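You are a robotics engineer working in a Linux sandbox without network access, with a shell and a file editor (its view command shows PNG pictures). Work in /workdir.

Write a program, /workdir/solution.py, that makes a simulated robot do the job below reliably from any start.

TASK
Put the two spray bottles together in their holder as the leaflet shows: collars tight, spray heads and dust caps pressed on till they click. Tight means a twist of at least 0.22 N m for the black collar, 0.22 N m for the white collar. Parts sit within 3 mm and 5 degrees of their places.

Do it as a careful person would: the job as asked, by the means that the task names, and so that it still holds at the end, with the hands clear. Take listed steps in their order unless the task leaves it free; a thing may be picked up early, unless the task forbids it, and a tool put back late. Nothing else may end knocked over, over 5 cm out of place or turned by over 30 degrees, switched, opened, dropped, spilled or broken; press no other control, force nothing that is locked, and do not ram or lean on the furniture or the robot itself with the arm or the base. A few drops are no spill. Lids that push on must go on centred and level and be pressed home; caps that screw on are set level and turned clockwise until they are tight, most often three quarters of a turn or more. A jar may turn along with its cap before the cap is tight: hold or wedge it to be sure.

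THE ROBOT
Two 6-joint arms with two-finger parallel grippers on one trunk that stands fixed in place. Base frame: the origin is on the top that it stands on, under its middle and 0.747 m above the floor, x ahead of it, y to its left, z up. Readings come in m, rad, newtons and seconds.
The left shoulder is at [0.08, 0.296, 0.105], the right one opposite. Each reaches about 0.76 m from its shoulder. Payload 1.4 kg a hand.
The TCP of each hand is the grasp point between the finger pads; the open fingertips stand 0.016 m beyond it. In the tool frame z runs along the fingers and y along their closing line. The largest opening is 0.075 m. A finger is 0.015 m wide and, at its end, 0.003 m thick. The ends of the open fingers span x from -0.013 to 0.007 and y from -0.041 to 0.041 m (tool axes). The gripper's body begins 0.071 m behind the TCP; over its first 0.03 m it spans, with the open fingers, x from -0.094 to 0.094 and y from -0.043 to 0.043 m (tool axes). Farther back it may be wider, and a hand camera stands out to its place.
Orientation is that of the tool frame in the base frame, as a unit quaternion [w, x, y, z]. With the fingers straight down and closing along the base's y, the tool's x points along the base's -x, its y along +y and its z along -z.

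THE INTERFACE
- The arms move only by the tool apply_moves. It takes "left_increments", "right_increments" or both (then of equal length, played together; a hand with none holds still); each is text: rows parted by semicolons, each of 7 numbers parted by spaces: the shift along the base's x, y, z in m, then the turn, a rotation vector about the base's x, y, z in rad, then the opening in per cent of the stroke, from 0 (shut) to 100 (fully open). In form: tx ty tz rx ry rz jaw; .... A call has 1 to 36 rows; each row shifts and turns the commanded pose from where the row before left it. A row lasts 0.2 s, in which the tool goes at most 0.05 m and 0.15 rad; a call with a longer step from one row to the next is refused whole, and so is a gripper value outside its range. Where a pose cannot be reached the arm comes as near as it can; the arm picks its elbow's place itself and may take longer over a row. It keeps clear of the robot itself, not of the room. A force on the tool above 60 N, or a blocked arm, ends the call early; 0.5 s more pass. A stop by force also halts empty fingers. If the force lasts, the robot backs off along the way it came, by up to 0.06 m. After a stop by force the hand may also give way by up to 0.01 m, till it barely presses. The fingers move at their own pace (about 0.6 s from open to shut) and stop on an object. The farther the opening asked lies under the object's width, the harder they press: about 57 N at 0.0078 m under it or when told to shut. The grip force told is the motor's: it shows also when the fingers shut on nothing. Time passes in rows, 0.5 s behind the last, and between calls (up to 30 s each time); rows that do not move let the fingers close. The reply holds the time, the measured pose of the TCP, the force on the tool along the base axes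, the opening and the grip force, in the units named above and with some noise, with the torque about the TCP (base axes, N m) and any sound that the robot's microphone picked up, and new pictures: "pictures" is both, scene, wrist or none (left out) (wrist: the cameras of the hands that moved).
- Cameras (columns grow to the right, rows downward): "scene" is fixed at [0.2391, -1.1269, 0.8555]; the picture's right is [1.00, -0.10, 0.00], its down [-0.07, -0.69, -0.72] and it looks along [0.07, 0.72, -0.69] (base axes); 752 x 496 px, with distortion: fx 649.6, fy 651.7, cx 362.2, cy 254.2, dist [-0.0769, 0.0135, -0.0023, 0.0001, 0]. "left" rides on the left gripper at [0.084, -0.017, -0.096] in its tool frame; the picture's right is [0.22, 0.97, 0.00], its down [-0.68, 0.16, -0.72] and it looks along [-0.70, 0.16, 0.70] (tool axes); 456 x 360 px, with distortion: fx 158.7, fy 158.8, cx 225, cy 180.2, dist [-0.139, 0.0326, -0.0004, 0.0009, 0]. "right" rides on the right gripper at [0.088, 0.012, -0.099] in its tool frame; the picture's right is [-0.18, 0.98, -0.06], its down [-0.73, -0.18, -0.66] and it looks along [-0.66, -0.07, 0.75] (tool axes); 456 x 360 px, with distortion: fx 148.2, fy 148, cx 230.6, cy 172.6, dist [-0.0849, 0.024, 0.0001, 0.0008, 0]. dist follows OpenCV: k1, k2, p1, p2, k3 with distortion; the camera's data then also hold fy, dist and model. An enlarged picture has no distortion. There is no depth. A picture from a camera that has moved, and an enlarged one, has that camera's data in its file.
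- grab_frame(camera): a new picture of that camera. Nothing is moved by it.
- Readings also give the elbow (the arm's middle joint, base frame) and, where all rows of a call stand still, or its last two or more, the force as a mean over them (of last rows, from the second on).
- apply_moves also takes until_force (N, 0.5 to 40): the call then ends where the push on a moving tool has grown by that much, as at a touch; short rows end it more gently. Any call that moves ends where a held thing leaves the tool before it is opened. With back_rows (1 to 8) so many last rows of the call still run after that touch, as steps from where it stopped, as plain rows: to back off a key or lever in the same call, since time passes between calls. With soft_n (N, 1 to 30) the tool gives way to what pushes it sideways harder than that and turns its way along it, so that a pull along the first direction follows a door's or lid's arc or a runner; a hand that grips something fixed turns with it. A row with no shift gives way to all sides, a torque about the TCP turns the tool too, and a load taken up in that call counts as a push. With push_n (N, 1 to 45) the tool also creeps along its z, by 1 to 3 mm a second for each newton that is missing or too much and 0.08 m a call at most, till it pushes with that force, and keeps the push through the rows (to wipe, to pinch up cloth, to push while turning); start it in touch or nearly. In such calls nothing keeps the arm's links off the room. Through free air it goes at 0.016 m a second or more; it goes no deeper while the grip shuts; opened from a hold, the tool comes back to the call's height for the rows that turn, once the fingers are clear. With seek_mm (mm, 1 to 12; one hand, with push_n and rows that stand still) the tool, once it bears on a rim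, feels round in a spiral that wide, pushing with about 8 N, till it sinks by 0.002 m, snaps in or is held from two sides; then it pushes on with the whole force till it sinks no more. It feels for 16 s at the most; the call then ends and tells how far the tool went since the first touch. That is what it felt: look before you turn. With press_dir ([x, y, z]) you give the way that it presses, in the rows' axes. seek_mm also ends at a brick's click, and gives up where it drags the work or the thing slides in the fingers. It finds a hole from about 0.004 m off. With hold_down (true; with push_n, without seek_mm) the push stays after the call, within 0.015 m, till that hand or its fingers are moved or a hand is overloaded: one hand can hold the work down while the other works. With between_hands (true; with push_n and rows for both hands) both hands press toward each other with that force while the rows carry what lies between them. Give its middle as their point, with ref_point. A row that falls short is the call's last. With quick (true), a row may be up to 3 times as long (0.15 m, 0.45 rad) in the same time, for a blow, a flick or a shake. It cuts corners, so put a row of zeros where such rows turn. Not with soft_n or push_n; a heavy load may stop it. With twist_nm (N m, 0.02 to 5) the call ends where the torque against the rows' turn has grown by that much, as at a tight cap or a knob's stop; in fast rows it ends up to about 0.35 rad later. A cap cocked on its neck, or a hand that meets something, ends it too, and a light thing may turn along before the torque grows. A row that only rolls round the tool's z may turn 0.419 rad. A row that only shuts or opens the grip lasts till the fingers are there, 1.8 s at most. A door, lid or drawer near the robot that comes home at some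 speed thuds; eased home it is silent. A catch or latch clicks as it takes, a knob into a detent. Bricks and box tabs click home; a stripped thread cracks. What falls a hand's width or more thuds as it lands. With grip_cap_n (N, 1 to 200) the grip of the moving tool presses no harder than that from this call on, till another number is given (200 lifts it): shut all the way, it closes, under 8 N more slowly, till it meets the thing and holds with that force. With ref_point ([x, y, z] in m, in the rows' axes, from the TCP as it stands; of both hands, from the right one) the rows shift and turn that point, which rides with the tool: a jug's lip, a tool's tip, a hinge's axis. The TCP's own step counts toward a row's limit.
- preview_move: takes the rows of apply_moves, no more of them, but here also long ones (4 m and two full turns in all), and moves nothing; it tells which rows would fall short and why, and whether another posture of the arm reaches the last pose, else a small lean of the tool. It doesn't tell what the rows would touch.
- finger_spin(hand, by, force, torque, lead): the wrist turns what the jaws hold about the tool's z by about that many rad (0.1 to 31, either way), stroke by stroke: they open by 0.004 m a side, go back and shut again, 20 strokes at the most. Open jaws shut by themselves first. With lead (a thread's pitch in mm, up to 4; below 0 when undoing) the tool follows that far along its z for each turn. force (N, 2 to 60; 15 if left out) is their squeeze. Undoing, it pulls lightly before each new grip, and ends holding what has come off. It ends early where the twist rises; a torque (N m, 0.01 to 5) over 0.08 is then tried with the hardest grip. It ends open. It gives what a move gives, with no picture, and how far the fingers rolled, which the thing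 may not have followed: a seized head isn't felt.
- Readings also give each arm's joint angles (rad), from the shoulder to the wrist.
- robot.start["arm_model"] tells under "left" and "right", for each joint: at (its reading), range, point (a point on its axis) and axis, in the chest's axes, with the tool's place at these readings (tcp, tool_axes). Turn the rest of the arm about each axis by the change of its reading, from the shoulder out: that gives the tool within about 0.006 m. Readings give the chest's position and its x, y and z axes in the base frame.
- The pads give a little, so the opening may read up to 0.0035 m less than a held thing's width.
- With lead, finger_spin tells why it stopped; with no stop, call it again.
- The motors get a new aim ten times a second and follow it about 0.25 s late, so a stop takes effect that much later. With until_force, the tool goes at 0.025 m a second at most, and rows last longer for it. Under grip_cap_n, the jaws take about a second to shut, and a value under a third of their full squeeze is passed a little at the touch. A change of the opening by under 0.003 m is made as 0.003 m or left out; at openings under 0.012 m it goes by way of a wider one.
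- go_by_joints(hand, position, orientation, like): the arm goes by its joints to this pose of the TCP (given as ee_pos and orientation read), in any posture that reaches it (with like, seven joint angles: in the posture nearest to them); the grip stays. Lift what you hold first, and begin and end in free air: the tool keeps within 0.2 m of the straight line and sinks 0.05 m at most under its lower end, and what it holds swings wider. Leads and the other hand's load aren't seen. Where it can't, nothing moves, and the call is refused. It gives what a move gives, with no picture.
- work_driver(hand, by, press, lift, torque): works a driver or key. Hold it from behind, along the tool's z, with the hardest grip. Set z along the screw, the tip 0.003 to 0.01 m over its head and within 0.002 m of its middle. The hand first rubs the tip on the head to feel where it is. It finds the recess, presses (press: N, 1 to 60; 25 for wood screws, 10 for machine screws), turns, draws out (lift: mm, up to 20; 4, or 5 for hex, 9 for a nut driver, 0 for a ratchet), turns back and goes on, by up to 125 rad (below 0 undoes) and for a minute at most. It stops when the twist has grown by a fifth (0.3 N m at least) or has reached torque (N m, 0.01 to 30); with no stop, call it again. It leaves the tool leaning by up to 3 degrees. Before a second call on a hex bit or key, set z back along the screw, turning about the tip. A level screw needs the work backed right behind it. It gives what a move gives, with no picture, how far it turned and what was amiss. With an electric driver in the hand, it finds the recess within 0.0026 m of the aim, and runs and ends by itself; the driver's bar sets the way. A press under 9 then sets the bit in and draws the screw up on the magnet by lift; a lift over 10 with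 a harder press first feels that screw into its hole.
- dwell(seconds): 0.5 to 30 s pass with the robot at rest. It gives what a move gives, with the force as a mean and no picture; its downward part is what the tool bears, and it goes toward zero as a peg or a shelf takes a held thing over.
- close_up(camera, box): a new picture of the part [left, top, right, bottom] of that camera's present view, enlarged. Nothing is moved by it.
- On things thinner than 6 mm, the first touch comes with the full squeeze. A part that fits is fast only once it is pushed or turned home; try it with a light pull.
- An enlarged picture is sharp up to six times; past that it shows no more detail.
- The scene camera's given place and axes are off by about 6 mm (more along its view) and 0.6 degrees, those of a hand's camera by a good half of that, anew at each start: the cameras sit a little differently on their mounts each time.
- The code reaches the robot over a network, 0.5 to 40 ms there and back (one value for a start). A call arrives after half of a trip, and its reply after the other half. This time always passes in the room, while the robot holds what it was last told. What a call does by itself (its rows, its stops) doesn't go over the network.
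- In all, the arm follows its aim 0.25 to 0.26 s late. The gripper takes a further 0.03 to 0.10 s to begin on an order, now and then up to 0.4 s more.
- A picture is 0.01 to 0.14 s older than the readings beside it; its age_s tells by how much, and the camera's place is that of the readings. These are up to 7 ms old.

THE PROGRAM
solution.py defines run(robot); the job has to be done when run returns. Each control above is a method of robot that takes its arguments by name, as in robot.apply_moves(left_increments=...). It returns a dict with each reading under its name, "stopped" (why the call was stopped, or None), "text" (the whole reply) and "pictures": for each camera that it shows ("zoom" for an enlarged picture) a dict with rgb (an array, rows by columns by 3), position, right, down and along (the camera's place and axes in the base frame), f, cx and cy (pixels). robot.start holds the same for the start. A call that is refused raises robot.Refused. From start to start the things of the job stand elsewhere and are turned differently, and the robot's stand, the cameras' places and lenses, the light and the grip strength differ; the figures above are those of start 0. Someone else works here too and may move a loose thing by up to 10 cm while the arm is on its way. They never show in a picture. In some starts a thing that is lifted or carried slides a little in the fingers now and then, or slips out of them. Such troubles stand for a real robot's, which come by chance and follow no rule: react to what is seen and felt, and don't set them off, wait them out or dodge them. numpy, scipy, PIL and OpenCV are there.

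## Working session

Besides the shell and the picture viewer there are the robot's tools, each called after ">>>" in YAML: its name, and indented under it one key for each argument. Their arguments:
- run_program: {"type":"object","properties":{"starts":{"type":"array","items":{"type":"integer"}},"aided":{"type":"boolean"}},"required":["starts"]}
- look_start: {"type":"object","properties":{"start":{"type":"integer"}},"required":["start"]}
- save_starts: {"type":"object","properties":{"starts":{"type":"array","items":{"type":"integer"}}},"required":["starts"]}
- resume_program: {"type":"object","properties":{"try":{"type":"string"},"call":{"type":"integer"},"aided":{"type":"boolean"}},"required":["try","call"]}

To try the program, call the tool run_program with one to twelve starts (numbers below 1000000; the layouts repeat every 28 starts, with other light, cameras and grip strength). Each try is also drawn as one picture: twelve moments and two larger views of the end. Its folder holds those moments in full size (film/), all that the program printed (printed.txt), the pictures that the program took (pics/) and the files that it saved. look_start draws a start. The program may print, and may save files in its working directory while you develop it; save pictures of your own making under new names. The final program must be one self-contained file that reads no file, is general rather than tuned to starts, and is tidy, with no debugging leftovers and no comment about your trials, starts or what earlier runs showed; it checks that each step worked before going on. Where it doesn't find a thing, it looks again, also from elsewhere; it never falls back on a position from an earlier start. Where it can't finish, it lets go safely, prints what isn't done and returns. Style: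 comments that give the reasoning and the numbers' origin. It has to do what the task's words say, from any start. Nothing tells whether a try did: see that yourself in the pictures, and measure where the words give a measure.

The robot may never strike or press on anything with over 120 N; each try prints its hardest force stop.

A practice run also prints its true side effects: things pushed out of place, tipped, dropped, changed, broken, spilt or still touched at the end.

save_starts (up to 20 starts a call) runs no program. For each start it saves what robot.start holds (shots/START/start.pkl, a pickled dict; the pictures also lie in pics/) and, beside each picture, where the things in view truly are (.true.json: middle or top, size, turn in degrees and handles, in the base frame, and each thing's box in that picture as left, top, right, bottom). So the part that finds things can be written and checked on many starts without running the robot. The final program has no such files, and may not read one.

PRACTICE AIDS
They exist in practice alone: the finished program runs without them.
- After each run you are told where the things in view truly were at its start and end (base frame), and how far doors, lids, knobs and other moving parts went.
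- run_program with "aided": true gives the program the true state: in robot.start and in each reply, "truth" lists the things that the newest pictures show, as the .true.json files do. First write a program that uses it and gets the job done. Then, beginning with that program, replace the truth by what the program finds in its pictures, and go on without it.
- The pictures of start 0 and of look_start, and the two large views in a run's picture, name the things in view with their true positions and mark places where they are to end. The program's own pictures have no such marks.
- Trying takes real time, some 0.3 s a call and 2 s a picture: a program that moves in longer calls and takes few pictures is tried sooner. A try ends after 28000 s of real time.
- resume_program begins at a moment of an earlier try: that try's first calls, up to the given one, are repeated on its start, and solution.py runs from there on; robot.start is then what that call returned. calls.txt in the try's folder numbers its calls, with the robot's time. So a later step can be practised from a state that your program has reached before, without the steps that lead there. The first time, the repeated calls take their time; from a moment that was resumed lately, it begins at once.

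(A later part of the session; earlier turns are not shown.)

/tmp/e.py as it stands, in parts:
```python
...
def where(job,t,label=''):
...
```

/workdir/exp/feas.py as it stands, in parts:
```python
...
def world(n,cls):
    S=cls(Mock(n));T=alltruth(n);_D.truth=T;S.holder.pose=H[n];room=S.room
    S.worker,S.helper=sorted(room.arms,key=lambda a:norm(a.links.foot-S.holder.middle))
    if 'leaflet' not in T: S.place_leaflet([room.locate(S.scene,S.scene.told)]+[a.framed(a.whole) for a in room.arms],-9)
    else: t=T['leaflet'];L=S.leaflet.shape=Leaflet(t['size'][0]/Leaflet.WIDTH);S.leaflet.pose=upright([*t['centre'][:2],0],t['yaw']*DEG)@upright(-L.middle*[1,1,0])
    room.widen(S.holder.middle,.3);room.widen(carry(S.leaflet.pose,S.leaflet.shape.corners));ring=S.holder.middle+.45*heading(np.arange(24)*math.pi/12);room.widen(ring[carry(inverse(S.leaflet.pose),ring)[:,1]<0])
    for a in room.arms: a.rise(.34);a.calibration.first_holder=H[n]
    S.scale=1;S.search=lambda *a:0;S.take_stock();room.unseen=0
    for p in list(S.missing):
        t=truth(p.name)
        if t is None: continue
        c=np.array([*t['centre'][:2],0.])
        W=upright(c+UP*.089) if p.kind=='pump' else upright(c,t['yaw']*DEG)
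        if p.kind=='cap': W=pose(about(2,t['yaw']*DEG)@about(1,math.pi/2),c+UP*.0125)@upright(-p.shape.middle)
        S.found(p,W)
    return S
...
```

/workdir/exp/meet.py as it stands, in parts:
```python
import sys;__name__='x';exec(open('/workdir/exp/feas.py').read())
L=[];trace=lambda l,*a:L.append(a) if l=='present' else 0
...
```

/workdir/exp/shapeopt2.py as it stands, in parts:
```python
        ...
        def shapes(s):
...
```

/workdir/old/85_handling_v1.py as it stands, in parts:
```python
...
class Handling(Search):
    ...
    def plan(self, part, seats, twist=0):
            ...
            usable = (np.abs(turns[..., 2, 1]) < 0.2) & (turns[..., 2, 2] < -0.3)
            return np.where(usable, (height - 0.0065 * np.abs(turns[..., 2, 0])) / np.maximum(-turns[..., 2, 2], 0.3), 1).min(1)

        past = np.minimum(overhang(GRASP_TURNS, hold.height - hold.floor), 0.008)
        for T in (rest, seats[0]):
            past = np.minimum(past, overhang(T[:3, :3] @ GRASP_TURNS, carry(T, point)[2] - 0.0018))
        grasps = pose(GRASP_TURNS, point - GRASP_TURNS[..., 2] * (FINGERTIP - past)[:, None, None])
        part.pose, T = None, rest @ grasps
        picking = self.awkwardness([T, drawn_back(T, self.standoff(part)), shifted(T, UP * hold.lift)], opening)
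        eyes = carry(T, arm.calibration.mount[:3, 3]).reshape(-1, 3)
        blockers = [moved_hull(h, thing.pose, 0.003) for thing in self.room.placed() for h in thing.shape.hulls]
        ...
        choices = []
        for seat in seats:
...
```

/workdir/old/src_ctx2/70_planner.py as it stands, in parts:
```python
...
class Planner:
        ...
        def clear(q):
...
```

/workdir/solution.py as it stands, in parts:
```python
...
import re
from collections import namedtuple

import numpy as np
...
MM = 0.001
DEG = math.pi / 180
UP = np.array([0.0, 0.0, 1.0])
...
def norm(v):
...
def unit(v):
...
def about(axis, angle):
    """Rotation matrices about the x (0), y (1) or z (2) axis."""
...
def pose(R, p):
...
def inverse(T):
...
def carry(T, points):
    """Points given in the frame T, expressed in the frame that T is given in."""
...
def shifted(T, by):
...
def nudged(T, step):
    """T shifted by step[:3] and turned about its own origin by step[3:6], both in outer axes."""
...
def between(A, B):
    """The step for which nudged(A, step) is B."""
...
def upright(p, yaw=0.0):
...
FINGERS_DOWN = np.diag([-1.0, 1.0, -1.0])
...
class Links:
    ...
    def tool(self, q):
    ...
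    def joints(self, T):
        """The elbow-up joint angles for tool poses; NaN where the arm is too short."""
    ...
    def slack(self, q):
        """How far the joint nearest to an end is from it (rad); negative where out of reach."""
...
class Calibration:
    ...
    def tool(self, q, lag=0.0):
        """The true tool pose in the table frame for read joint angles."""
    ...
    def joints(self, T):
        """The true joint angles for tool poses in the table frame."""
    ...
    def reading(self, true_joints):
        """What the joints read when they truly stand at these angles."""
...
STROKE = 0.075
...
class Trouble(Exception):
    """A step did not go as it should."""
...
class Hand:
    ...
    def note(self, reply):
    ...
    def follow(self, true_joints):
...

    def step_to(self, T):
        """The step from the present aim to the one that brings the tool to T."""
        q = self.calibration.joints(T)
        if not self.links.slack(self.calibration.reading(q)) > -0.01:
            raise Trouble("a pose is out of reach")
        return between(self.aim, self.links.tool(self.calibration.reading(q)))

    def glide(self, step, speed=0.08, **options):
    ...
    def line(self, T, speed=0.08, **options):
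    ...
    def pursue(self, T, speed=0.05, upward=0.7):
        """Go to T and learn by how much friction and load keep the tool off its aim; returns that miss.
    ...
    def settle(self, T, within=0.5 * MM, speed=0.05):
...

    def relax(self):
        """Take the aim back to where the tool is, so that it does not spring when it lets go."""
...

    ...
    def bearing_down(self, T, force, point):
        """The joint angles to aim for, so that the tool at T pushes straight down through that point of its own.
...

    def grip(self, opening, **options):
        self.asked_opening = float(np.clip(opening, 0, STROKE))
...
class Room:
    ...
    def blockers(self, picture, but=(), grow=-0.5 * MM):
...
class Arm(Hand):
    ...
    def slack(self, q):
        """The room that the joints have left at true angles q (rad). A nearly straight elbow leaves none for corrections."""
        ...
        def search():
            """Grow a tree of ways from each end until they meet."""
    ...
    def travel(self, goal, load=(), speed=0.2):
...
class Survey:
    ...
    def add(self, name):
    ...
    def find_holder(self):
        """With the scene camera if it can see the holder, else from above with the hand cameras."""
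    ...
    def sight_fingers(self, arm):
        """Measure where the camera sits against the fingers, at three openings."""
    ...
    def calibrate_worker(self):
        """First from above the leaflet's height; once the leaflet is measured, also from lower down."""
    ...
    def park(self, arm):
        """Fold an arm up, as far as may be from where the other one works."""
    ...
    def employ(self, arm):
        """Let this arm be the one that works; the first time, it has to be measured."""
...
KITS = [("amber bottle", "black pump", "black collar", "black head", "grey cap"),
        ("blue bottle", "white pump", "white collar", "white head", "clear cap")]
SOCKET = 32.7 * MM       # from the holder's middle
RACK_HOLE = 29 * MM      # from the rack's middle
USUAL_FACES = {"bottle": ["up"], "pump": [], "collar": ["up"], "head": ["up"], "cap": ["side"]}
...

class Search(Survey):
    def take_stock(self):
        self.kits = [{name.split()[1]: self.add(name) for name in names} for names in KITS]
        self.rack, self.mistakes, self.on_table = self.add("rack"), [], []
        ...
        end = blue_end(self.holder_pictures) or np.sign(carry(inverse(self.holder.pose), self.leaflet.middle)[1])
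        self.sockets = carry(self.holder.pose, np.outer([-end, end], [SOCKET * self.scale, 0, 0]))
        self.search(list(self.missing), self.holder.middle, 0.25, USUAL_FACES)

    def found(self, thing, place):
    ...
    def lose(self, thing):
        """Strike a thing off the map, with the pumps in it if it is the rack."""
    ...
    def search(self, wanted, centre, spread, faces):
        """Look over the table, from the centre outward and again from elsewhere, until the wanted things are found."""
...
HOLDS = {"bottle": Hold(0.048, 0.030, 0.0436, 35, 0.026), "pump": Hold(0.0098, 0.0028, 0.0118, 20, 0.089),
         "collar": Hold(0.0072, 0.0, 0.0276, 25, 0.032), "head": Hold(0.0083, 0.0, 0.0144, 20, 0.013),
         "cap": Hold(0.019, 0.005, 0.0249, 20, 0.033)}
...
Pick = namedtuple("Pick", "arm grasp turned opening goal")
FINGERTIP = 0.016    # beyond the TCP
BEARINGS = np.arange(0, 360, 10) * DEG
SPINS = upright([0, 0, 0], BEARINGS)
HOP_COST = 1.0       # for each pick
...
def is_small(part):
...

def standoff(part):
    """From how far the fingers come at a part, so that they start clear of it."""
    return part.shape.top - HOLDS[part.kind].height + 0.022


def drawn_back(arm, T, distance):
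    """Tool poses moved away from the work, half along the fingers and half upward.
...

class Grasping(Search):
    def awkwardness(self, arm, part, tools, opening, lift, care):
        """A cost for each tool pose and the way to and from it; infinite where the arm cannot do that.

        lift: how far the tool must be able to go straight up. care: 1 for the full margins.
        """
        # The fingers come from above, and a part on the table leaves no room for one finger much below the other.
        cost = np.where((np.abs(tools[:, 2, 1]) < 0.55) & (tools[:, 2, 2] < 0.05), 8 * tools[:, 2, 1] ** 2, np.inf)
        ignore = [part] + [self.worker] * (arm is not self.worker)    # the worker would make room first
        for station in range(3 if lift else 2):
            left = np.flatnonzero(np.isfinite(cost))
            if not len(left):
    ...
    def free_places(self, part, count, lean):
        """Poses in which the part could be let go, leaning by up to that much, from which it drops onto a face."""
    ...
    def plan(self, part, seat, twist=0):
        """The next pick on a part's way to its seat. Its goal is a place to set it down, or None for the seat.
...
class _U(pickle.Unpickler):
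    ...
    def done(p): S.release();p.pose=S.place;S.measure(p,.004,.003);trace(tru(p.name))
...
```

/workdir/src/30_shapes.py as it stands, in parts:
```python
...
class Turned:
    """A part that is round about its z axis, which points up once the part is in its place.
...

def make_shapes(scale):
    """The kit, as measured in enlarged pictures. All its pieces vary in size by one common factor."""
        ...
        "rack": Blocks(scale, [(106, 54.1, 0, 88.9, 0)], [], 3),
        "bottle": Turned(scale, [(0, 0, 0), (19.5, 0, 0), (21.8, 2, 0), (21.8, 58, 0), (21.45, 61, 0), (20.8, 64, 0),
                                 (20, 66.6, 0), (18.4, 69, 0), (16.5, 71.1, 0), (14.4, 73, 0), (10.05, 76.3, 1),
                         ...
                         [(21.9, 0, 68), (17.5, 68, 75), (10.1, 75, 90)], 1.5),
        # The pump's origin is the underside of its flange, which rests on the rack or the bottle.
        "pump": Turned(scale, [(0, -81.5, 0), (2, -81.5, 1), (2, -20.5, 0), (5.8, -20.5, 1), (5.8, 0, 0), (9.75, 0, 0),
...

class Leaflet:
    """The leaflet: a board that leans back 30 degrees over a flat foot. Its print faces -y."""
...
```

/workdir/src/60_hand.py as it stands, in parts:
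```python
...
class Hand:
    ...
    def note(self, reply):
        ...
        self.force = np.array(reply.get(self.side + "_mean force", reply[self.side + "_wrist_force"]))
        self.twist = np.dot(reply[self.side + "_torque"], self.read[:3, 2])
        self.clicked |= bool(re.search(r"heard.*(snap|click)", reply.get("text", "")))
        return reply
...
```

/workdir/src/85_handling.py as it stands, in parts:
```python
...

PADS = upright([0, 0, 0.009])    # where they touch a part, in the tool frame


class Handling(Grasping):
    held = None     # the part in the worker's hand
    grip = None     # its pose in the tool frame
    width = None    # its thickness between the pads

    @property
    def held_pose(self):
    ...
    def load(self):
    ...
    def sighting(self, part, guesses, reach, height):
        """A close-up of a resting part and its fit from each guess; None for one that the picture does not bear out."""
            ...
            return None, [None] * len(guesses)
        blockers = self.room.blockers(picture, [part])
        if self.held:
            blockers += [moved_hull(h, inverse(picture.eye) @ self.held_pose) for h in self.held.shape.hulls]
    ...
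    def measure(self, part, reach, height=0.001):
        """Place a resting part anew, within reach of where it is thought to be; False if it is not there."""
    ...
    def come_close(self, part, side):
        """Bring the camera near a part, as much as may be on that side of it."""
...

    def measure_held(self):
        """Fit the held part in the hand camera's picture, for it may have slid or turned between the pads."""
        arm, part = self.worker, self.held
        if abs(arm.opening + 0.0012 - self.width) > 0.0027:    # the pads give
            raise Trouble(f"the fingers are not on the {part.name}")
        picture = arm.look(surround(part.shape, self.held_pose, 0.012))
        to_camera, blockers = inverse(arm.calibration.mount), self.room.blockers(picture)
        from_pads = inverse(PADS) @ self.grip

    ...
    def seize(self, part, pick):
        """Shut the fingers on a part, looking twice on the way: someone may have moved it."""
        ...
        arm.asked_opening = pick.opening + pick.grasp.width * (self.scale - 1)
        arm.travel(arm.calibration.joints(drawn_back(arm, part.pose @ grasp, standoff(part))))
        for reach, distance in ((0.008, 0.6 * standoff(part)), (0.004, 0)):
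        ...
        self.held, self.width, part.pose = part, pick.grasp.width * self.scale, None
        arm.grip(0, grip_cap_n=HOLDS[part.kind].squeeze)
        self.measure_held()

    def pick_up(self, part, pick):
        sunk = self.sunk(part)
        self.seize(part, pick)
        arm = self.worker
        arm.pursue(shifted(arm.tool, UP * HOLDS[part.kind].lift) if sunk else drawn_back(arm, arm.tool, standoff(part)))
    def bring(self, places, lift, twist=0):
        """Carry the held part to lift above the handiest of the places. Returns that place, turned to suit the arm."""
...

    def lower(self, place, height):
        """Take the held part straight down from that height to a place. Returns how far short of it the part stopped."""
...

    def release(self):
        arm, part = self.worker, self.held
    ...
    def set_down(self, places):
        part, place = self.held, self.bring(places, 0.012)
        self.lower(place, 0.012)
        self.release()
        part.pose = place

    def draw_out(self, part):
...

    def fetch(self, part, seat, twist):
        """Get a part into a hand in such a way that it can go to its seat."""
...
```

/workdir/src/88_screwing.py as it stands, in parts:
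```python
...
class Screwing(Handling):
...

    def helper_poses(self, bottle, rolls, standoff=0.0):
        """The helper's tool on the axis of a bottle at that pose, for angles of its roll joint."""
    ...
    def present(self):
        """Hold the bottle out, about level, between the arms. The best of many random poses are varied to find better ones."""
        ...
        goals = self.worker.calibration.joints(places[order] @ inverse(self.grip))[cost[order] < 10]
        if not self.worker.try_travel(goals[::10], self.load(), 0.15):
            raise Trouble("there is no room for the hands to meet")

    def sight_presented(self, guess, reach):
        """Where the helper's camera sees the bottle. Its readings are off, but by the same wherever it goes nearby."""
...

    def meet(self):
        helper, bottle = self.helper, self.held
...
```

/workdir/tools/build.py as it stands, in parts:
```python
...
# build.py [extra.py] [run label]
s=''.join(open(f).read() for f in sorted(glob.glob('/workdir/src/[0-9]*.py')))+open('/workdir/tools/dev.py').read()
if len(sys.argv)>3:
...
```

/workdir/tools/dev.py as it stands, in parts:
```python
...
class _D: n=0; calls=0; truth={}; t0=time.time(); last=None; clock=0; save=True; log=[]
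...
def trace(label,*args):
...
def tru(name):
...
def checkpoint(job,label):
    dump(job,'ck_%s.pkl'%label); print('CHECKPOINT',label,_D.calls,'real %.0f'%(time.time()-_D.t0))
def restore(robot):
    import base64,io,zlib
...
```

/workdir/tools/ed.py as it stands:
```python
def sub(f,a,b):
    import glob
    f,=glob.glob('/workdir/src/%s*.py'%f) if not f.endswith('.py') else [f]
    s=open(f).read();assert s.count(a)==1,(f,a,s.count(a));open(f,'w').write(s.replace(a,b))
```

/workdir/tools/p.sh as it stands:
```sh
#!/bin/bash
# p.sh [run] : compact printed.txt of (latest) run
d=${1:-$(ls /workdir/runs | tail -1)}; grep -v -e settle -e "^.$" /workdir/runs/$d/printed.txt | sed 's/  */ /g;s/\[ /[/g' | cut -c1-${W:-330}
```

```bash
cd /workdir && python - <<'E'
exec(open('/workdir/tools/ed.py').read())
sub('30','(19.5, 0, 0), (21.8, 2, 0)','(19.1, 0, 1), (21.8, 2.9, 1)')
E
for s in 8 5 15; do W=110 tools/p.sh 027_start$s | grep -B1 -e '^#[0-9]* TRUE' | grep -v '^--' | sed 's/\[f[0-9]* //; s/ sh.*\] \[/ /' | paste - - | cut -c1-150;  W=150 tools/p.sh 027_start$s | tail -50 | grep -e 'see ' -e 'held'; done; W=150 tools/p.sh 027_start8 | grep -A3 -B4 TROUBLE;  grep -E '^ *(139|14[0-4])\b' runs/027_start8/calls.txt | cut -c1-200
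```

```text
#125 see amber bottle s0.58 340.08 -336.8 8.8 ]	#125 TRUE [0.327, -0.339, 0.044] z[-0.002, 0.089] yaw 47 tilt 0
#222 see blue bottle s0.56 396.32 -378.83 7.65]	#222 TRUE [0.38, -0.379, 0.044] z[-0.002, 0.089] yaw 75 tilt 0
#265 see black pump s0.57 338.45 -337.23 98.21]	#265 TRUE [0.326, -0.34, 0.061] z[0.008, 0.113] yaw 13 tilt 0
#308 see white pump s0.70 393.06 -375.97 99.18]	#308 TRUE [0.381, -0.379, 0.061] z[0.008, 0.113] yaw 38 tilt 0
#308 see white pump [f66 s0.70 sh0.59 su0.3] [-0.99 0.54 0.77 -0.86] [393.06 -375.97 99.18]
#310 see black collar [f67 s0.59 sh1.00 su0.7] [0.49 0.29 1.44 -0.56] [f68 s0.33 sh1.00 su2.0] [0.46 0.27 -4.05 1.77] [252.03 -323.15 -0.84]
#312 see black collar [f69 s0.66 sh1.00 su0.5] [0.31 0.44 0.49 -1.42] [252.34 -322.71 -0.34]
#315 see black collar [f70 s0.62 sh1.00 su0.1] [-0.2 0.16 -0.07 -0.77] [252.14 -322.55 -0.42]
#323 held black collar [f71 s0.60 sh0.83 su1.3] [0.69 -0.33 0.2 1.38 -4.96 -0.28] w 26.600
#326 held black collar [f72 s0.58 sh0.83 su0.2] [-0.04 -0.05 0.04 1.25 0.23 -0.23] w 26.600
#327 see amber bottle [f73 s0.53 sh0.54 su0.5] [0.02 1.82 0.47 -1.37] [339.81 -335.51 9.04]
#187 see amber bottle s0.63 249.69 -330.13 8.13]	#187 TRUE [0.26, -0.328, 0.047] z[0.003, 0.091] yaw 45 tilt 0
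#220 see blue bottle s0.68 294.07 -375.43 8.42]	#220 TRUE [0.304, -0.373, 0.047] z[0.003, 0.091] yaw 79 tilt 0
#266 see black pump s0.67 248.09 -330.27 95.4 ]	#266 TRUE [0.258, -0.328, 0.063] z[0.012, 0.114] yaw 37 tilt 0
#314 see white pump s0.72 293.67 -374.29 96.03]	#314 TRUE [0.304, -0.372, 0.063] z[0.012, 0.114] yaw -20 tilt 0
#314 see white pump [f58 s0.72 sh0.63 su0.1] [-0.41 0.9 0.32 -1.45] [293.67 -374.29 96.03]
#316 see black collar [f59 s0.62 sh1.00 su0.9] [-1.14 0.59 1.9 -0.5 ] [f60 s0.33 sh1.00 su1.6] [-1.17 0.7 -3.26 0.47] [531.83 -543.79 -0.12]
#318 see black collar [f61 s0.62 sh1.00 su0.3] [0.47 0.13 0.34 -0.27] [532.3 -543.66 0.21]
#325 see black collar [f62 s0.54 sh1.00 su0.6] [-0.04 -0.32 0.6 -0.1 ] [532.26 -543.97 0.82]
#333 held black collar [f63 s0.57 sh0.82 su0.5] [-0.09 -0.16 0.22 0.21 -6.96 -0.07] w 26.400
#336 held black collar [f64 s0.60 sh0.82 su0.3] [-0.09 -0.02 0.13 0.42 -0.02 -0.16] w 26.400
#337 see amber bottle [f65 s0.47 sh0.61 su0.4] [-0.37 0.57 0.36 -0.62] [249.22 -330.07 8.48]
#132 see amber bottle s0.53 221.89 -306.02 8.3 ]	#132 TRUE [0.222, -0.304, 0.046] z[0.0, 0.093] yaw -102 tilt 0
#170 see blue bottle s0.57 262.42 -358.59 8.39]	#170 TRUE [0.263, -0.356, 0.046] z[0.0, 0.093] yaw -73 tilt 0
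#216 see black pump s0.62 220.88 -304.46 101.47]	#216 TRUE [0.221, -0.303, 0.064] z[0.01, 0.118] yaw -60 tilt 0
#262 see white pump s0.67 262.08 -358.95 102.37]	#262 TRUE [0.263, -0.357, 0.064] z[0.01, 0.118] yaw -163 tilt 0
#232 held white pump [f53 s0.43 sh0.42 su0.5] [0.19 -0.13 0.17 -0.96 -4.51 0.45] w 11.200
#235 held white pump [f54 s0.61 sh0.82 su0.5] [-0.09 -0.03 0.07 1.65 -16.3 -0.75] w 11.200
#236 see blue bottle [f55 s0.58 sh0.75 su0.0] [0.36 0.09 0. -0.3 ] [262.78 -358.5 8.39]
#262 see white pump [f56 s0.67 sh0.63 su0.3] [-0.7 -0.45 0.84 -1.83] [262.08 -358.95 102.37]
#264 see black collar [f57 s0.56 sh1.00 su0.0] [0.21 -0.33 -0.01 -0.37] [f58 s0.47 sh1.00 su2.9] [0.27 -0.37 -5.81 2.46] [170.76 -498.59 -0.37]
#266 see black collar [f59 s0.56 sh1.00 su0.6] [-0.29 -0.55 0.55 -1.49] [170.47 -499.13 0.18]
#270 see black collar [f60 s0.55 sh1.00 su0.0] [0.13 0.27 0.02 -0.81] [170.6 -498.86 0.2 ]
#278 held black collar [f61 s0.56 sh0.81 su1.6] [0.5 -0.17 0.79 2.55 1.24 -0.65] w 27.800
#281 held black collar [f62 s0.51 sh0.82 su0.4] [-0.12 -0.05 0.22 0.32 2.04 -0.09] w 27.800
#282 see amber bottle [f63 s0.46 sh0.56 su0.5] [0.13 0.71 -0.46 0.65] [221.65 -305.21 8.59]
#129 see blue bottle [f35 s0.54 sh1.00 su0.2] [0.83 0.45 0.23 -2.67] [444.34 -303.61 1.47]
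#133 see blue bottle [f36 s0.52 sh1.00 su0.2] [0.16 -0.12 0.23 -3.13] [444.5 -303.73 1.69]
#141 held blue bottle [f37 s0.54 sh0.80 su0.6] [0.2 -0.16 0.23 -0.66 -6.33 0.06] w 42.500
#142 >> apply_moves stopped in row 8 (right hand): the held thing left the tool; the commanded pose is now the measured one
#142 TROUBLE the arm was stopped (stopped in row 8 (right hand): the held thing left the tool; the commanded pose is now the measured one) TRUE [0.498
#149 is blue bottle [f39 s0.70 sh0.88 su1.5]
#149 found blue bottle [511.27 -313.18 25.42] [1. -0.09 0. ] TRUE [0.498, -0.315, 0.013] z[-0.013, 0.038] yaw 85 tilt 90
#149 scan 0 []
139 147.3 s apply_moves
140 148.8 s apply_moves
141 148.8 s close_up
142 152.5 s apply_moves
143 153.4 s apply_moves
144 154.5 s apply_moves
```

```bash
cd /workdir && python - <<'E'
exec(open('/workdir/tools/ed.py').read())
import re
# shapes
s=open('/workdir/src/30_shapes.py').read()
a=s.index('        "bottle": Turned(');b=s.index("        # The pump's origin")
s=s[:a]+'        "bottle": Turned(scale, BOTTLE_BODY + [(10.05, 90, 1), (7.85, 90, 1), (0, 90, 0)], BOTTLE_DRUMS, 1.5),\n'+s[b:]
s=s.replace('def make_shapes(scale):','''BOTTLE_BODY = [(0, 0, 0), (19.1, 0, 1), (21.8, 2.9, 1), (21.8, 58, 0), (21.45, 61, 0), (20.8, 64, 0), (20, 66.6, 0),
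               (18.4, 69, 0), (16.5, 71.1, 0), (14.4, 73, 0), (10.05, 76.3, 1)]
BOTTLE_DRUMS = [(21.9, 0, 68), (17.5, 68, 75), (10.1, 75, 90)]


def make_shapes(scale):''')
s=s.replace('class Leaflet:','''def closed_bottle(scale, low):
    """A bottle with its pump in and its collar on, the collar's lower rim that many mm above the bottom."""
    step, top = low + 14.25, low + 19.55
    turret = max(top + 1.1, 105.65)
    return Turned(scale, BOTTLE_BODY + [(10.05, low, 0), (13.8, low, 1), (13.7, step, 1), (10.4, step, 0), (10.4, top, 1),
                                        (5.9, top, 0), (5.9, turret - 1, 0), (4.95, turret, 0), (2.9, turret, 1),
                                        (2.9, 113.65, 1), (0, 113.65, 0)],
                  BOTTLE_DRUMS + [(14, low, step), (10.5, step, top), (5.9, top, turret), (2.9, turret, 113.7)], 1)


class Leaflet:''')
open('/workdir/src/30_shapes.py','w').write(s)

# hand
sub('60','''        self.twist = np.dot(reply[self.side + "_torque"], self.read[:3, 2])
''','''        self.torque = np.array(reply[self.side + "_torque"]) @ self.read[:3, :3]    # in the tool's axes
''')
sub('60','''    def relax(self):''','''    def descend(self, T, height):
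        """Take the tool straight down from that height to T. Returns how far above T it was held up."""
        past = []
        self.settle(shifted(T, UP * height))
        while height > -0.006:
            height -= np.clip(height / 5, 0.0015, 0.01)
            miss = self.pursue(shifted(T, UP * height), upward=0)
            left = height - miss[2]
            past.append((height, left))
            trace("lower", height * 1e3, miss * 1e3, self.force)
            # The force reading is too coarse for parts this light; being held up shows in the way made.
            earlier = [was for asked, was in past if asked - height > 0.004]
            if left < 0.0006 or earlier and earlier[-1] - left < 0.001:
                break
        return left

    def relax(self):''')
sub('60','''    def grip(self, opening''','''    def press(self, point, most):
        """Push down from where the tool is, 3 N harder each time, until something clicks; then ease off."""
        T = self.tool
        for force in np.arange(6, most + 1, 3):
            self.follow(self.bearing_down(T, force, point)[None])
            trace("press", force, between(T, self.tool) * 1e3, self.force)
            if self.clicked or norm(carry(self.tool, point) - carry(T, point)) > 0.014:    # or the tool has slid off
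                break
        self.follow(np.array([self.bearing_down(T, share * force, point) for share in (0.75, 0.5, 0.25, 0.1, 0)]))

    def grip(self, opening''')

# search
sub('82','''class Search(Survey):
    def take_stock(self):
        self.kits = [{name.split()[1]: self.add(name) for name in names} for names in KITS]''','''class Kit(dict):
    """The five parts of one spray bottle, by kind."""

    socket = None    # where the bottle's bottom belongs
    turned = 0.0     # how far the collar has been screwed on (rad)


class Search(Survey):
    def take_stock(self):
        self.kits = [Kit({name.split()[1]: self.add(name) for name in names}) for names in KITS]''')
sub('82','''        self.sockets = carry(self.holder.pose, np.outer([-end, end], [SOCKET * self.scale, 0, 0]))
''','''        for kit, side in zip(self.kits, (-end, end)):
            kit.socket = carry(self.holder.pose, SOCKET * [side, 1, 1] * self.scale)
''')
sub('82',"SOCKET = 32.7 * MM       # from the holder's middle\nRACK_HOLE = 29 * MM      #","SOCKET = np.array([32.7, 0, 8]) * MM    # its floor, from the holder's middle on the table\nRACK_HOLE = 29 * MM                     #")

# grasping
sub('84','''def standoff(part):
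    """From how far the fingers come at a part, so that they start clear of it."""
    return part.shape.top - HOLDS[part.kind].height + 0.022


''','')
sub('84','''class Grasping(Search):
''','''class Grasping(Search):
    held = None     # the part in the worker's hand
    grip = None     # its pose in the tool frame
    width = None    # its thickness between the pads

    def standoff(self, part):
        """From how far the fingers come at a part, so that they start clear of it."""
        height = (inverse(self.grip) @ PADS)[2, 3] if part is self.held else HOLDS[part.kind].height
        return part.shape.top - height + 0.022

''')
sub('84',"FINGERTIP = 0.016    # beyond the TCP\n","FINGERTIP = 0.016    # beyond the TCP\nPADS = upright([0, 0, 0.009])    # where they touch a part, in the tool frame\n")
sub('85','''PADS = upright([0, 0, 0.009])    # where they touch a part, in the tool frame


class Handling(Grasping):
    held = None     # the part in the worker's hand
    grip = None     # its pose in the tool frame
    width = None    # its thickness between the pads

''','class Handling(Grasping):\n')
for f in ('84_grasping','85_handling'):
    s=open(f'/workdir/src/{f}.py').read();open(f'/workdir/src/{f}.py','w').write(s.replace(' standoff(part)',' self.standoff(part)'))
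s=open('/workdir/src/85_handling.py').read()
a=s.index('    def lower(');b=s.index('    def release(')
open('/workdir/src/85_handling.py','w').write(s[:a]+s[b:])
sub('85','self.room.blockers(picture)\n        from_pads','self.room.blockers(picture, [part])\n        from_pads')
sub('85','''        arm.grip(0, grip_cap_n=HOLDS[part.kind].squeeze)
        self.measure_held()
''','''        arm.grip(0, grip_cap_n=HOLDS[part.kind].squeeze)
        try:
            self.measure_held()
        except Trouble:
            self.release()
            raise
''')
sub('85','''self.load(), 0.15)
        self.measure_held()
''','''self.load(), 0.15)
''')
sub('85','''        self.lower(place, 0.012)
        self.release()
        part.pose = place
''','''        with suppress(Trouble):
            self.measure_held()
        self.worker.descend(place @ inverse(self.grip), 0.012)
        self.release()
        part.pose = place
''')
sub('85','def fetch(self, part, seat, twist):','def fetch(self, part, seat, twist=0):')
sub('10','from collections import namedtuple\n','from collections import Counter, namedtuple\nfrom contextlib import suppress\n')

s=open('/workdir/src/88_screwing.py').read()
a=s.index('    def helper_poses');b=s.index('    def meet(self)')
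mid=s[a:b]
open('/workdir/src/88_screwing.py','w').write(s[:s.index('PITCH =')]+'''TIGHT = 0.22           # N m, from the task
OVERLAP = 0.026        # how far the helper's fingertips reach up the bottle
HELPER_STANDOFF = 0.07
ROLL = 1.3             # rad to either side of the roll joint's middle, which has 2.06
FIRST_TURN = 6         # steps of bearing; a sixth of a turn of thread bears the bottle


class Screwing(Seating):
    def turn_on(self, kit):
        """Turn the held collar clockwise as far as the arm can. A push of 10 N keeps the bottle from turning along."""
        arm, point, turns = self.worker, carry(self.grip, UP * HOLDS["collar"].height), BEARINGS[:2 * FIRST_TURN + 1]
        centre = carry(arm.tool, point)
        tools = upright(centre - np.outer(turns, UP * LEAD), -turns) @ shifted(arm.tool, -centre)
        able = np.isfinite(self.awkwardness(arm, self.held, tools, self.width + 0.008, HOLDS["bottle"].lift, 0.1).cumsum())
        if able.sum() < 4:
            raise Trouble(f"the arm has no room to turn the {self.held.name}")
        trace("thread", able.sum())
        tools = tools[able]
        stations = [(tools[0], 3), (tools[0], 7)] + [(T, 10) for T in (tools[0], *tools, tools[-1])] + [(tools[-1], 5), (tools[-1], 0)]
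        arm.follow(np.array([arm.bearing_down(T, force, point) for T, force in stations]))
        kit.turned = turns[able][-1]

    def lift_by_collar(self, kit):
        """Raise the held collar. If the bottle comes along, it counts as the held part from then on."""
        arm, bottle, lift = self.worker, kit["bottle"], UP * HOLDS["bottle"].lift
        arm.grip(0, grip_cap_n=200)
        arm.pursue(shifted(arm.tool, lift))
        self.measure_held()
        hanging = self.grip @ upright(-UP * self.rise(kit, "collar"))
        _, fits = self.sighting(bottle, [bottle.pose, upright((arm.tool @ hanging)[:3, 3])], 0.006, 0.002)
        stayed, came = (fit.score if fit else 0 for fit in fits)
        if stayed > came:
            kit.turned, bottle.shape = 0.0, self.shapes["bottle"]
            return False
        self.held, self.grip, bottle.pose, kit["pump"].pose = bottle, hanging, None, None
        self.done.discard(bottle)
        self.note_turn(kit, 0.0)
        return True

    def note_turn(self, kit, angle):
        """The held bottle has been screwed that much farther into its collar."""
        before = self.rise(kit, "collar")
        kit.turned = min(kit.turned + angle, THREAD)
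        self.grip = self.grip @ upright(UP * (before - self.rise(kit, "collar")))
        self.held.shape = closed_bottle(self.scale, self.rise(kit, "collar") / self.scale / MM)

    def start_thread(self, kit):
        """Get the bottle to hang from its collar in the worker's hand."""
        collar = kit["collar"]
        if kit.turned:
            collar.pose = self.seat(kit, "collar")
            pick = self.plan(collar, collar.pose)
            if pick is None:
                raise Trouble(f"the fingers cannot get at the {collar.name}")
            self.seize(collar, pick)
            if self.lift_by_collar(kit):
                return
        else:
            self.fetch(collar, self.seat(kit, "collar"), FIRST_TURN)
        for _ in range(3):
            self.insert(kit, FIRST_TURN)
            self.turn_on(kit)
            if self.lift_by_collar(kit):
                return
        raise Trouble(f"the {collar.name} does not take the thread")

'''+mid+'''    def roll_helper(self, seen, start, end, standoff=0.0):
        helper = self.helper
        rolls = np.linspace(start, end, 2 + int(abs(end - start) / 0.13))
        helper.follow(np.array([helper.joints_for(T) for T in self.helper_poses(seen, rolls, standoff)]))

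    def stroke(self, seen, twists):
        """Turn the bottle through the helper's range, or until it is tight. Returns the roll at the end.

        twists gathers the readings from the moment that the collar is snug; the thread alone takes 0.05 N m.
        """
        worker, helper, roll = self.worker, self.helper, -ROLL
        while roll < ROLL - 0.01 and not tight_enough(twists):
            roll += 0.05 if twists else 0.26
            reply = helper.line(nudged(self.helper_poses(seen, roll, -(roll + ROLL) * LEAD), helper.bias))
            worker.note(reply)
            if reply["stopped"]:
                raise Trouble(f"the turn was stopped ({reply['stopped']})")
            # Friction adds to the driving arm's reading what it takes from the other's, so the mean is fair.
            twist = (worker.torque @ self.grip[:3, 2] - helper.torque[2]) / 2
            trace("twist", roll, twist, worker.torque @ self.grip[:3, 2], worker.force, worker.opening * 1e3)
            if max(twists[-4:] + [twist]) > 0.13:
                twists.append(twist)
            elif firmest(twists) < TIGHT:
                twists.clear()
        return roll

    def tighten(self, kit):
        """With the helper, screw the held bottle into its collar; True if it has got tight."""
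        helper, bottle, twists, roll = self.helper, self.held, [], 0.0
        self.present()
        self.measure_held()
        bottle.pose = seen = self.held_pose    # on the map for as long as the helper has to keep clear of it
        was_held_at = carry(self.grip, UP * self.rise(kit, "collar"))
        helper.asked_opening = STROKE
        helper.travel(helper.calibration.joints(self.helper_poses(seen, 0, HELPER_STANDOFF)))
        try:
            for reach, standoff in ((0.04, 0.045), (0.012, 0)):
                seen = self.sight_presented(seen, reach)
                helper.settle(self.helper_poses(seen, 0, standoff), 0.002)
            for _ in range(9):
                self.roll_helper(seen, roll, -ROLL)
                roll, seen = -ROLL, self.sight_presented(seen, 0.008)
                helper.settle(self.helper_poses(seen, roll), 0.0012)
                helper.grip(0, grip_cap_n=200)
                roll = self.stroke(seen, twists)
                self.note_turn(kit, THREAD if firmest(twists) > TIGHT else roll + ROLL)
                helper.grip(STROKE)
                self.measure_held()
                # A collar that has crept far between the pads had better be put back and taken anew.
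                if tight_enough(twists) or norm(carry(self.grip, UP * self.rise(kit, "collar")) - was_held_at) > 0.006:
                    break
        finally:
            helper.grip(STROKE)
            self.roll_helper(seen, roll, 0)
            helper.line(self.helper_poses(seen, 0, HELPER_STANDOFF))
            self.park(helper)
            bottle.pose = None
        print(f"{kit['collar'].name}: turned with {firmest(twists):.2f} N m")
        return firmest(twists) > TIGHT + 0.03    # the readings' noise


''')
sub('88','class Screwing(Seating):','''def firmest(twists):
    """The greatest twist that two readings in a row bear out."""
    return max([(a + b) / 2 for a, b in zip(twists, twists[1:])], default=0.0)


def tight_enough(twists):
    """Half as much again as is asked; or 0.9 rad past snug, for by then the collar only turns between the pads."""
    return firmest(twists) > 1.5 * TIGHT or len(twists) > 18


class Screwing(Seating):''')
sub('60','''    def step_to(self, T):
        """The step from the present aim to the one that brings the tool to T."""
        q = self.calibration.joints(T)
        if not self.links.slack(self.calibration.reading(q)) > -0.01:
            raise Trouble("a pose is out of reach")
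        return between(self.aim, self.links.tool(self.calibration.reading(q)))
''','''    def joints_for(self, T):
        q = self.calibration.joints(T)
        if not self.links.slack(self.calibration.reading(q)) > -0.01:
            raise Trouble("a pose is out of reach")
        return q

    def step_to(self, T):
        """The step from the present aim to the one that brings the tool to T."""
        return between(self.aim, self.links.tool(self.calibration.reading(self.joints_for(T))))
''')
sub('60','''        q = self.calibration.joints(T)
        return q - force''','''        q = self.calibration.joints(T)
        return q - force''')
E
cat > src/86_seating.py <<'E'
# ---------------------------------------------------------------------------------------------
# Putting parts onto their seats, and pressing heads and caps home.
# ---------------------------------------------------------------------------------------------

# How far above the bottle's bottom each part's origin ends, and the collar's where its thread begins.
RISES = {"pump": 0.0903, "collar": 0.087, "head": 0.1078, "cap": 0.094}
LEAD = 0.003 / (2 * math.pi)    # of the thread, per rad
THREAD = 15.0                   # rad from its beginning to tight
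# A part that is held up by less than this has gone in: about half way to the rim on which it would stand otherwise.
GONE_IN = {"bottle": 0.004, "pump": 0.004, "collar": 0.0018, "head": 0.003, "cap": 0.0032}
# Where to try, in steps of the parts' play: along the camera's view, in which it errs most, and across.
PECKS = 0.0011 * np.array([(0, 0), (-1, 0), (1, 0), (0, 1), (0, -1), (-2, 0), (2, 0), (0, 0), (-1, 1), (1, -1), (-1, -1), (1, 1)])
PRESSING_POINT = np.array([0.004, 0, 0.015])    # where the shut fingertips bear, in the tool frame
HARDEST_PRESS = 45                              # N; push fits take up to 38


class Seating(Handling):
    def rise(self, kit, kind):
        return (RISES[kind] - (kind == "collar") * kit.turned * LEAD) * self.scale

    def seat(self, kit, kind):
        return upright(kit.socket if kind == "bottle" else kit["bottle"].pose[:3, 3] + UP * self.rise(kit, kind))

    def take_aim(self, kit):
        """Measure the held part and what it goes onto from one posture, so that the arm's errors cancel."""
        part, bottle, pump = self.held, kit["bottle"], kit["pump"]
        self.measure_held()
        # After two tries the bottle has been looked at from elsewhere, and it is this view that is poor.
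        if part is not bottle and not self.measure(bottle, 0.005) and self.tries[part] < 3:
            raise Trouble(f"the {bottle.name} is not seen in its socket")
        point = self.seat(kit, part.kind)[:3, 3]
        if part.kind == "collar" and pump.pose is not None and self.measure(pump, 0.004):
            point[:2] += 0.6 * (pump.pose[:2, 3] - point[:2])    # its flange may stand out over the neck
        return point

    def insert(self, kit, twist=0):
        """Take the held part down onto its seat. Where it lands on a rim, it is lifted and tried a little aside."""
        arm, part = self.worker, self.held
        height = lift = HOLDS[part.kind].lift
        place = self.bring([self.seat(kit, part.kind)], lift, twist)
        place[:3, 3], arm.clicked = self.take_aim(kit), False
        if part.kind == "pump":    # once its tube is in, the neck is seen from much nearer
            height = 0.026 + arm.descend(shifted(place, UP * 0.026) @ inverse(self.grip), lift - 0.026)
            place[:3, 3] = self.take_aim(kit)
        along = unit((place[:3, 3] - (arm.tool @ arm.calibration.mount)[:3, 3]) * [1, 1, 0])
        for number, aside in enumerate(PECKS @ [along, np.cross(UP, along)]):
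            far = 3 if height > 0.05 else 1    # the end of a pump's tube swings wider
            left = arm.descend(shifted(place, far * aside) @ inverse(self.grip), height)
            if part.kind == "head" and left < 0.008:    # it fits too closely to drop over the stem
                arm.grip(0, grip_cap_n=45)
                arm.press(carry(self.grip, part.shape.middle), 12 if number < 7 else 21)
            self.measure_held()
            trace("LEFT", part.name, left * 1e3, (self.held_pose - place)[:3, 3] * 1e3, aside * 1e3, arm.clicked)
            left = self.held_pose[2, 3] - place[2, 3]
            if left < GONE_IN[part.kind] * (1 + number / 20) or arm.clicked:
                return place
            height = left + 0.004
            arm.pursue(shifted(arm.tool, UP * 0.004))
        arm.pursue(shifted(place, UP * lift) @ inverse(self.grip))
        raise Trouble(f"the {part.name} does not go in")

    def pressing_pose(self, part, top):
        """The arm, and its tool pose, that can best push down on the top of a part with the shut fingertips."""
        tilts = np.arange(5, 70, 5) * DEG
        turns = (SPINS[:, None, :3, :3] @ about(1, -tilts) @ FINGERS_DOWN).reshape(-1, 3, 3)
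        tools = pose(turns, top) @ upright(-PRESSING_POINT)
        choices = []
        for arm in self.room.arms:
            q, loaded = arm.calibration.joints(tools), arm.bearing_down(tools, HARDEST_PRESS, PRESSING_POINT)
            # The less of the push the soft wrist has to bear, the truer it is.
            cost = self.awkwardness(arm, part, tools, 0, 0.02, 0.5) + 3 * norm(loaded - q) + (arm is not self.worker)
            cost = np.where(arm.slack(loaded) > 0, cost, np.inf)
            choices.append((cost.min(), arm, tools[cost.argmin()]))
        cost, arm, T = min(choices, key=lambda choice: choice[0])
        trace("pressing", cost, arm.side, arm.calibration.joints(T), T[:3, 2])
        if not np.isfinite(cost):
            raise Trouble(f"neither arm can press on the {part.name}")
        return arm, T

    def press_home(self, kit, part):
        arm, T = self.pressing_pose(part, carry(self.seat(kit, part.kind), UP * part.shape.top))
        self.employ(arm)
        arm.asked_opening, arm.clicked = 0.0, False
        arm.travel(arm.calibration.joints(shifted(T, UP * 0.02)))
        before = self.seat(kit, part.kind)
        self.measure(kit["bottle"], 0.005)
        T = shifted(T, (self.seat(kit, part.kind) - before)[:3, 3])
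        # Feel for it first: a push into thin air would be a lunge.
        height = arm.descend(shifted(T, -UP * 0.004), 0.016)
        trace("touch", height * 1e3 - 4)
        if height > 0.0015:
            arm.press(PRESSING_POINT, HARDEST_PRESS)
        arm.pursue(shifted(T, UP * 0.02))
        if not arm.clicked:
            raise Trouble(f"the {part.name} has not clicked")


E
cat > src/90_assembly.py <<'E'
# ---------------------------------------------------------------------------------------------
# The job: the leaflet's steps in their order, each for both bottles, and each checked.
# ---------------------------------------------------------------------------------------------

STEPS = ("bottle", "pump", "collar", "head", "cap")
MOST_TRIES = 6    # for one part


class Assembly(Screwing):
    def __init__(self, robot):
        super().__init__(robot)
        self.done, self.tries = set(), Counter()

    def is_seated(self, kit, kind):
        """Look whether a part is on its seat: from where the camera is, then from close by on two sides."""
        part = kit[kind]
        part.pose = self.seat(kit, kind)
        for side in (None, self.holder.pose[:3, 1], -self.holder.pose[:3, 1]):
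            if side is not None:
                self.come_close(part, side)
            if self.measure(part, 0.005, 0.002):
                return True
        self.lose(part)
        return False

    def over_socket(self, kit, place):
        return place is not None and norm((place[:3, 3] - kit.socket)[:2]) < 0.015

    def fit(self, kit, kind):
        part = kit[kind]
        if kind == "collar":
            self.start_thread(kit)
            return self.tighten(kit)
        self.worker.clicked = False
        # A part that was left on its seat may only lack the press; if that fails as well, it is put on anew.
        if not self.over_socket(kit, part.pose) or is_small(part) and self.tries[part] % 2:
            if part is not self.held:
                self.fetch(part, self.seat(kit, kind))
            place = self.insert(kit)
            self.release()
            part.pose = place
        if not is_small(part):
            return self.is_seated(kit, kind)
        if not self.worker.clicked:
            self.press_home(kit, part)
        return True

    def free_hand(self):
        """Leave the worker empty and raised. What it still holds is set down on the table, not dropped."""
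        arm, part = self.worker, self.held
        if part:
            part.pose = None
            arm.grip(0)
            below = [kit for kit in self.kits if self.over_socket(kit, self.held_pose)]
            # Over a socket, fingers that have lost their part may have shut on what stands there.
            if self.grips_it() or arm.opening > 0.003 and not below:
                with suppress(Trouble):
                    if below:
                        arm.rise(0.12 + HOLDS[part.kind].lift)
                    self.set_down(self.free_places(part, 30, 0.3))
        if self.held:
            part.pose, self.held = self.held_pose, None
            arm.grip(self.width + 0.008)
            kit = next(kit for kit in self.kits if part in kit.values())
            if self.over_socket(kit, part.pose):
                part.pose = self.seat(kit, part.kind)
            else:
                self.lose(part)
        arm.rise(0.14)

    def review(self):
        """See whether the bottles, and the pumps that nothing holds yet, are still in their places."""
        for kit in self.kits:
            for kind in ("bottle", "pump")[:1 if kit.turned else 2]:
                part = kit[kind]
                if part in self.done and not (kit["bottle"] in self.done and self.is_seated(kit, kind)):
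                    self.done.discard(part)
                    self.lose(part)

    def next_step(self):
        """The first one that is not done. Those of a kit end at a part that has been given up."""
        first = [(kit, kind) for kit in self.kits for kind in [kind for kind in STEPS if kit[kind] not in self.done][:1]]
        return min(((kit, kind) for kit, kind in first if self.tries[kit[kind]] < MOST_TRIES),
                   key=lambda step: STEPS.index(step[1]), default=None)

    def prepare(self):
        self.find_holder()
        self.calibrate_worker()
        self.park(self.helper)
        self.sight_fingers(self.helper)
        self.take_stock()

    def assemble(self):
        while step := self.next_step():
            kit, kind = step
            self.tries[kit[kind]] += 1
            trace_step(self, kit, kind)
            try:
                if self.fit(kit, kind):
                    self.done.add(kit[kind])
                    self.tries[kit[kind]] -= 1
                if not self.next_step():
                    self.review()
            except (Trouble, self.robot.Refused) as trouble:
                print(f"{kit[kind].name}: {trouble}")
                trace("TROUBLE", tru(kit[kind].name))
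                with suppress(Trouble):
                    self.free_hand()
                    self.review()


def run(robot):
    job = Assembly(robot)
    try:
        job.prepare()
        job.assemble()
    except (Trouble, robot.Refused) as trouble:
        print(f"Cannot go on: {trouble}")
    with suppress(Trouble):
        job.free_hand()
        job.worker.rise(0.22)
    undone = [name for names in KITS for name in names if name not in {part.name for part in job.done}]
    print("Not done: " + ", ".join(undone) if undone else "Both spray bottles are together.")


E
python - <<'E'
exec(open('/workdir/tools/ed.py').read())
sub('85','''        if abs(arm.opening + 0.0012 - self.width) > 0.0027:    # the pads give
            raise''','''        if not self.grips_it():
            raise''')
sub('85','''    def measure_held(self):''','''    def grips_it(self):
        return -0.0039 < self.worker.opening - self.width < 0.0015    # the pads give by up to 3.5 mm

    def measure_held(self):''')
sub('82','''        self.search(list(self.missing), self.holder.middle, 0.25, USUAL_FACES)
''','''        for thing in self.missing:
            thing.last_seen = self.holder.middle
        with suppress(Trouble):    # what is not found now is sought again when its turn comes
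            self.search(list(self.missing), self.holder.middle, 0.25, USUAL_FACES)
''')
s=open('/workdir/tools/dev.py').read()
s=s.replace('def restore(robot):','''def trace_step(job,kit,kind):
    job.holder_pictures=[];job.tries[kit[kind]]-=1;checkpoint(job,'%s%d_%d'%(kind,job.kits.index(kit),_D.calls));job.tries[kit[kind]]+=1
def restore(robot):''')
open('/workdir/tools/dev.py','w').write(s)
sub('/workdir/exp/feas.py','room.unseen=0','room.unseen=0;S.sockets=[k.socket*[1,1,0] for k in S.kits]')
E
echo 'run=guarded(run)' > exp/full.py
cat > exp/cont.py <<'E'
@guarded
def run(robot):
    S=restore(robot);S.assemble();S.free_hand();print(sorted(p.name for p in S.done))
E
python tools/build.py exp/full.py; python - <<'E'
import ast,builtins,sys
src=open('/workdir/solution.py').read();g={};exec(compile(src,'s','exec'),g)
import dis,types
def walk(c):
    for i in dis.get_instructions(c):
        if i.opname=='LOAD_GLOBAL' and i.argval not in g and not hasattr(builtins,i.argval): print('undefined',i.argval,c.co_name)
    for k in c.co_consts:
        if isinstance(k,types.CodeType): walk(k)
walk(compile(src,'s','exec'))
E
```

```text
undefined _CALL restore
```

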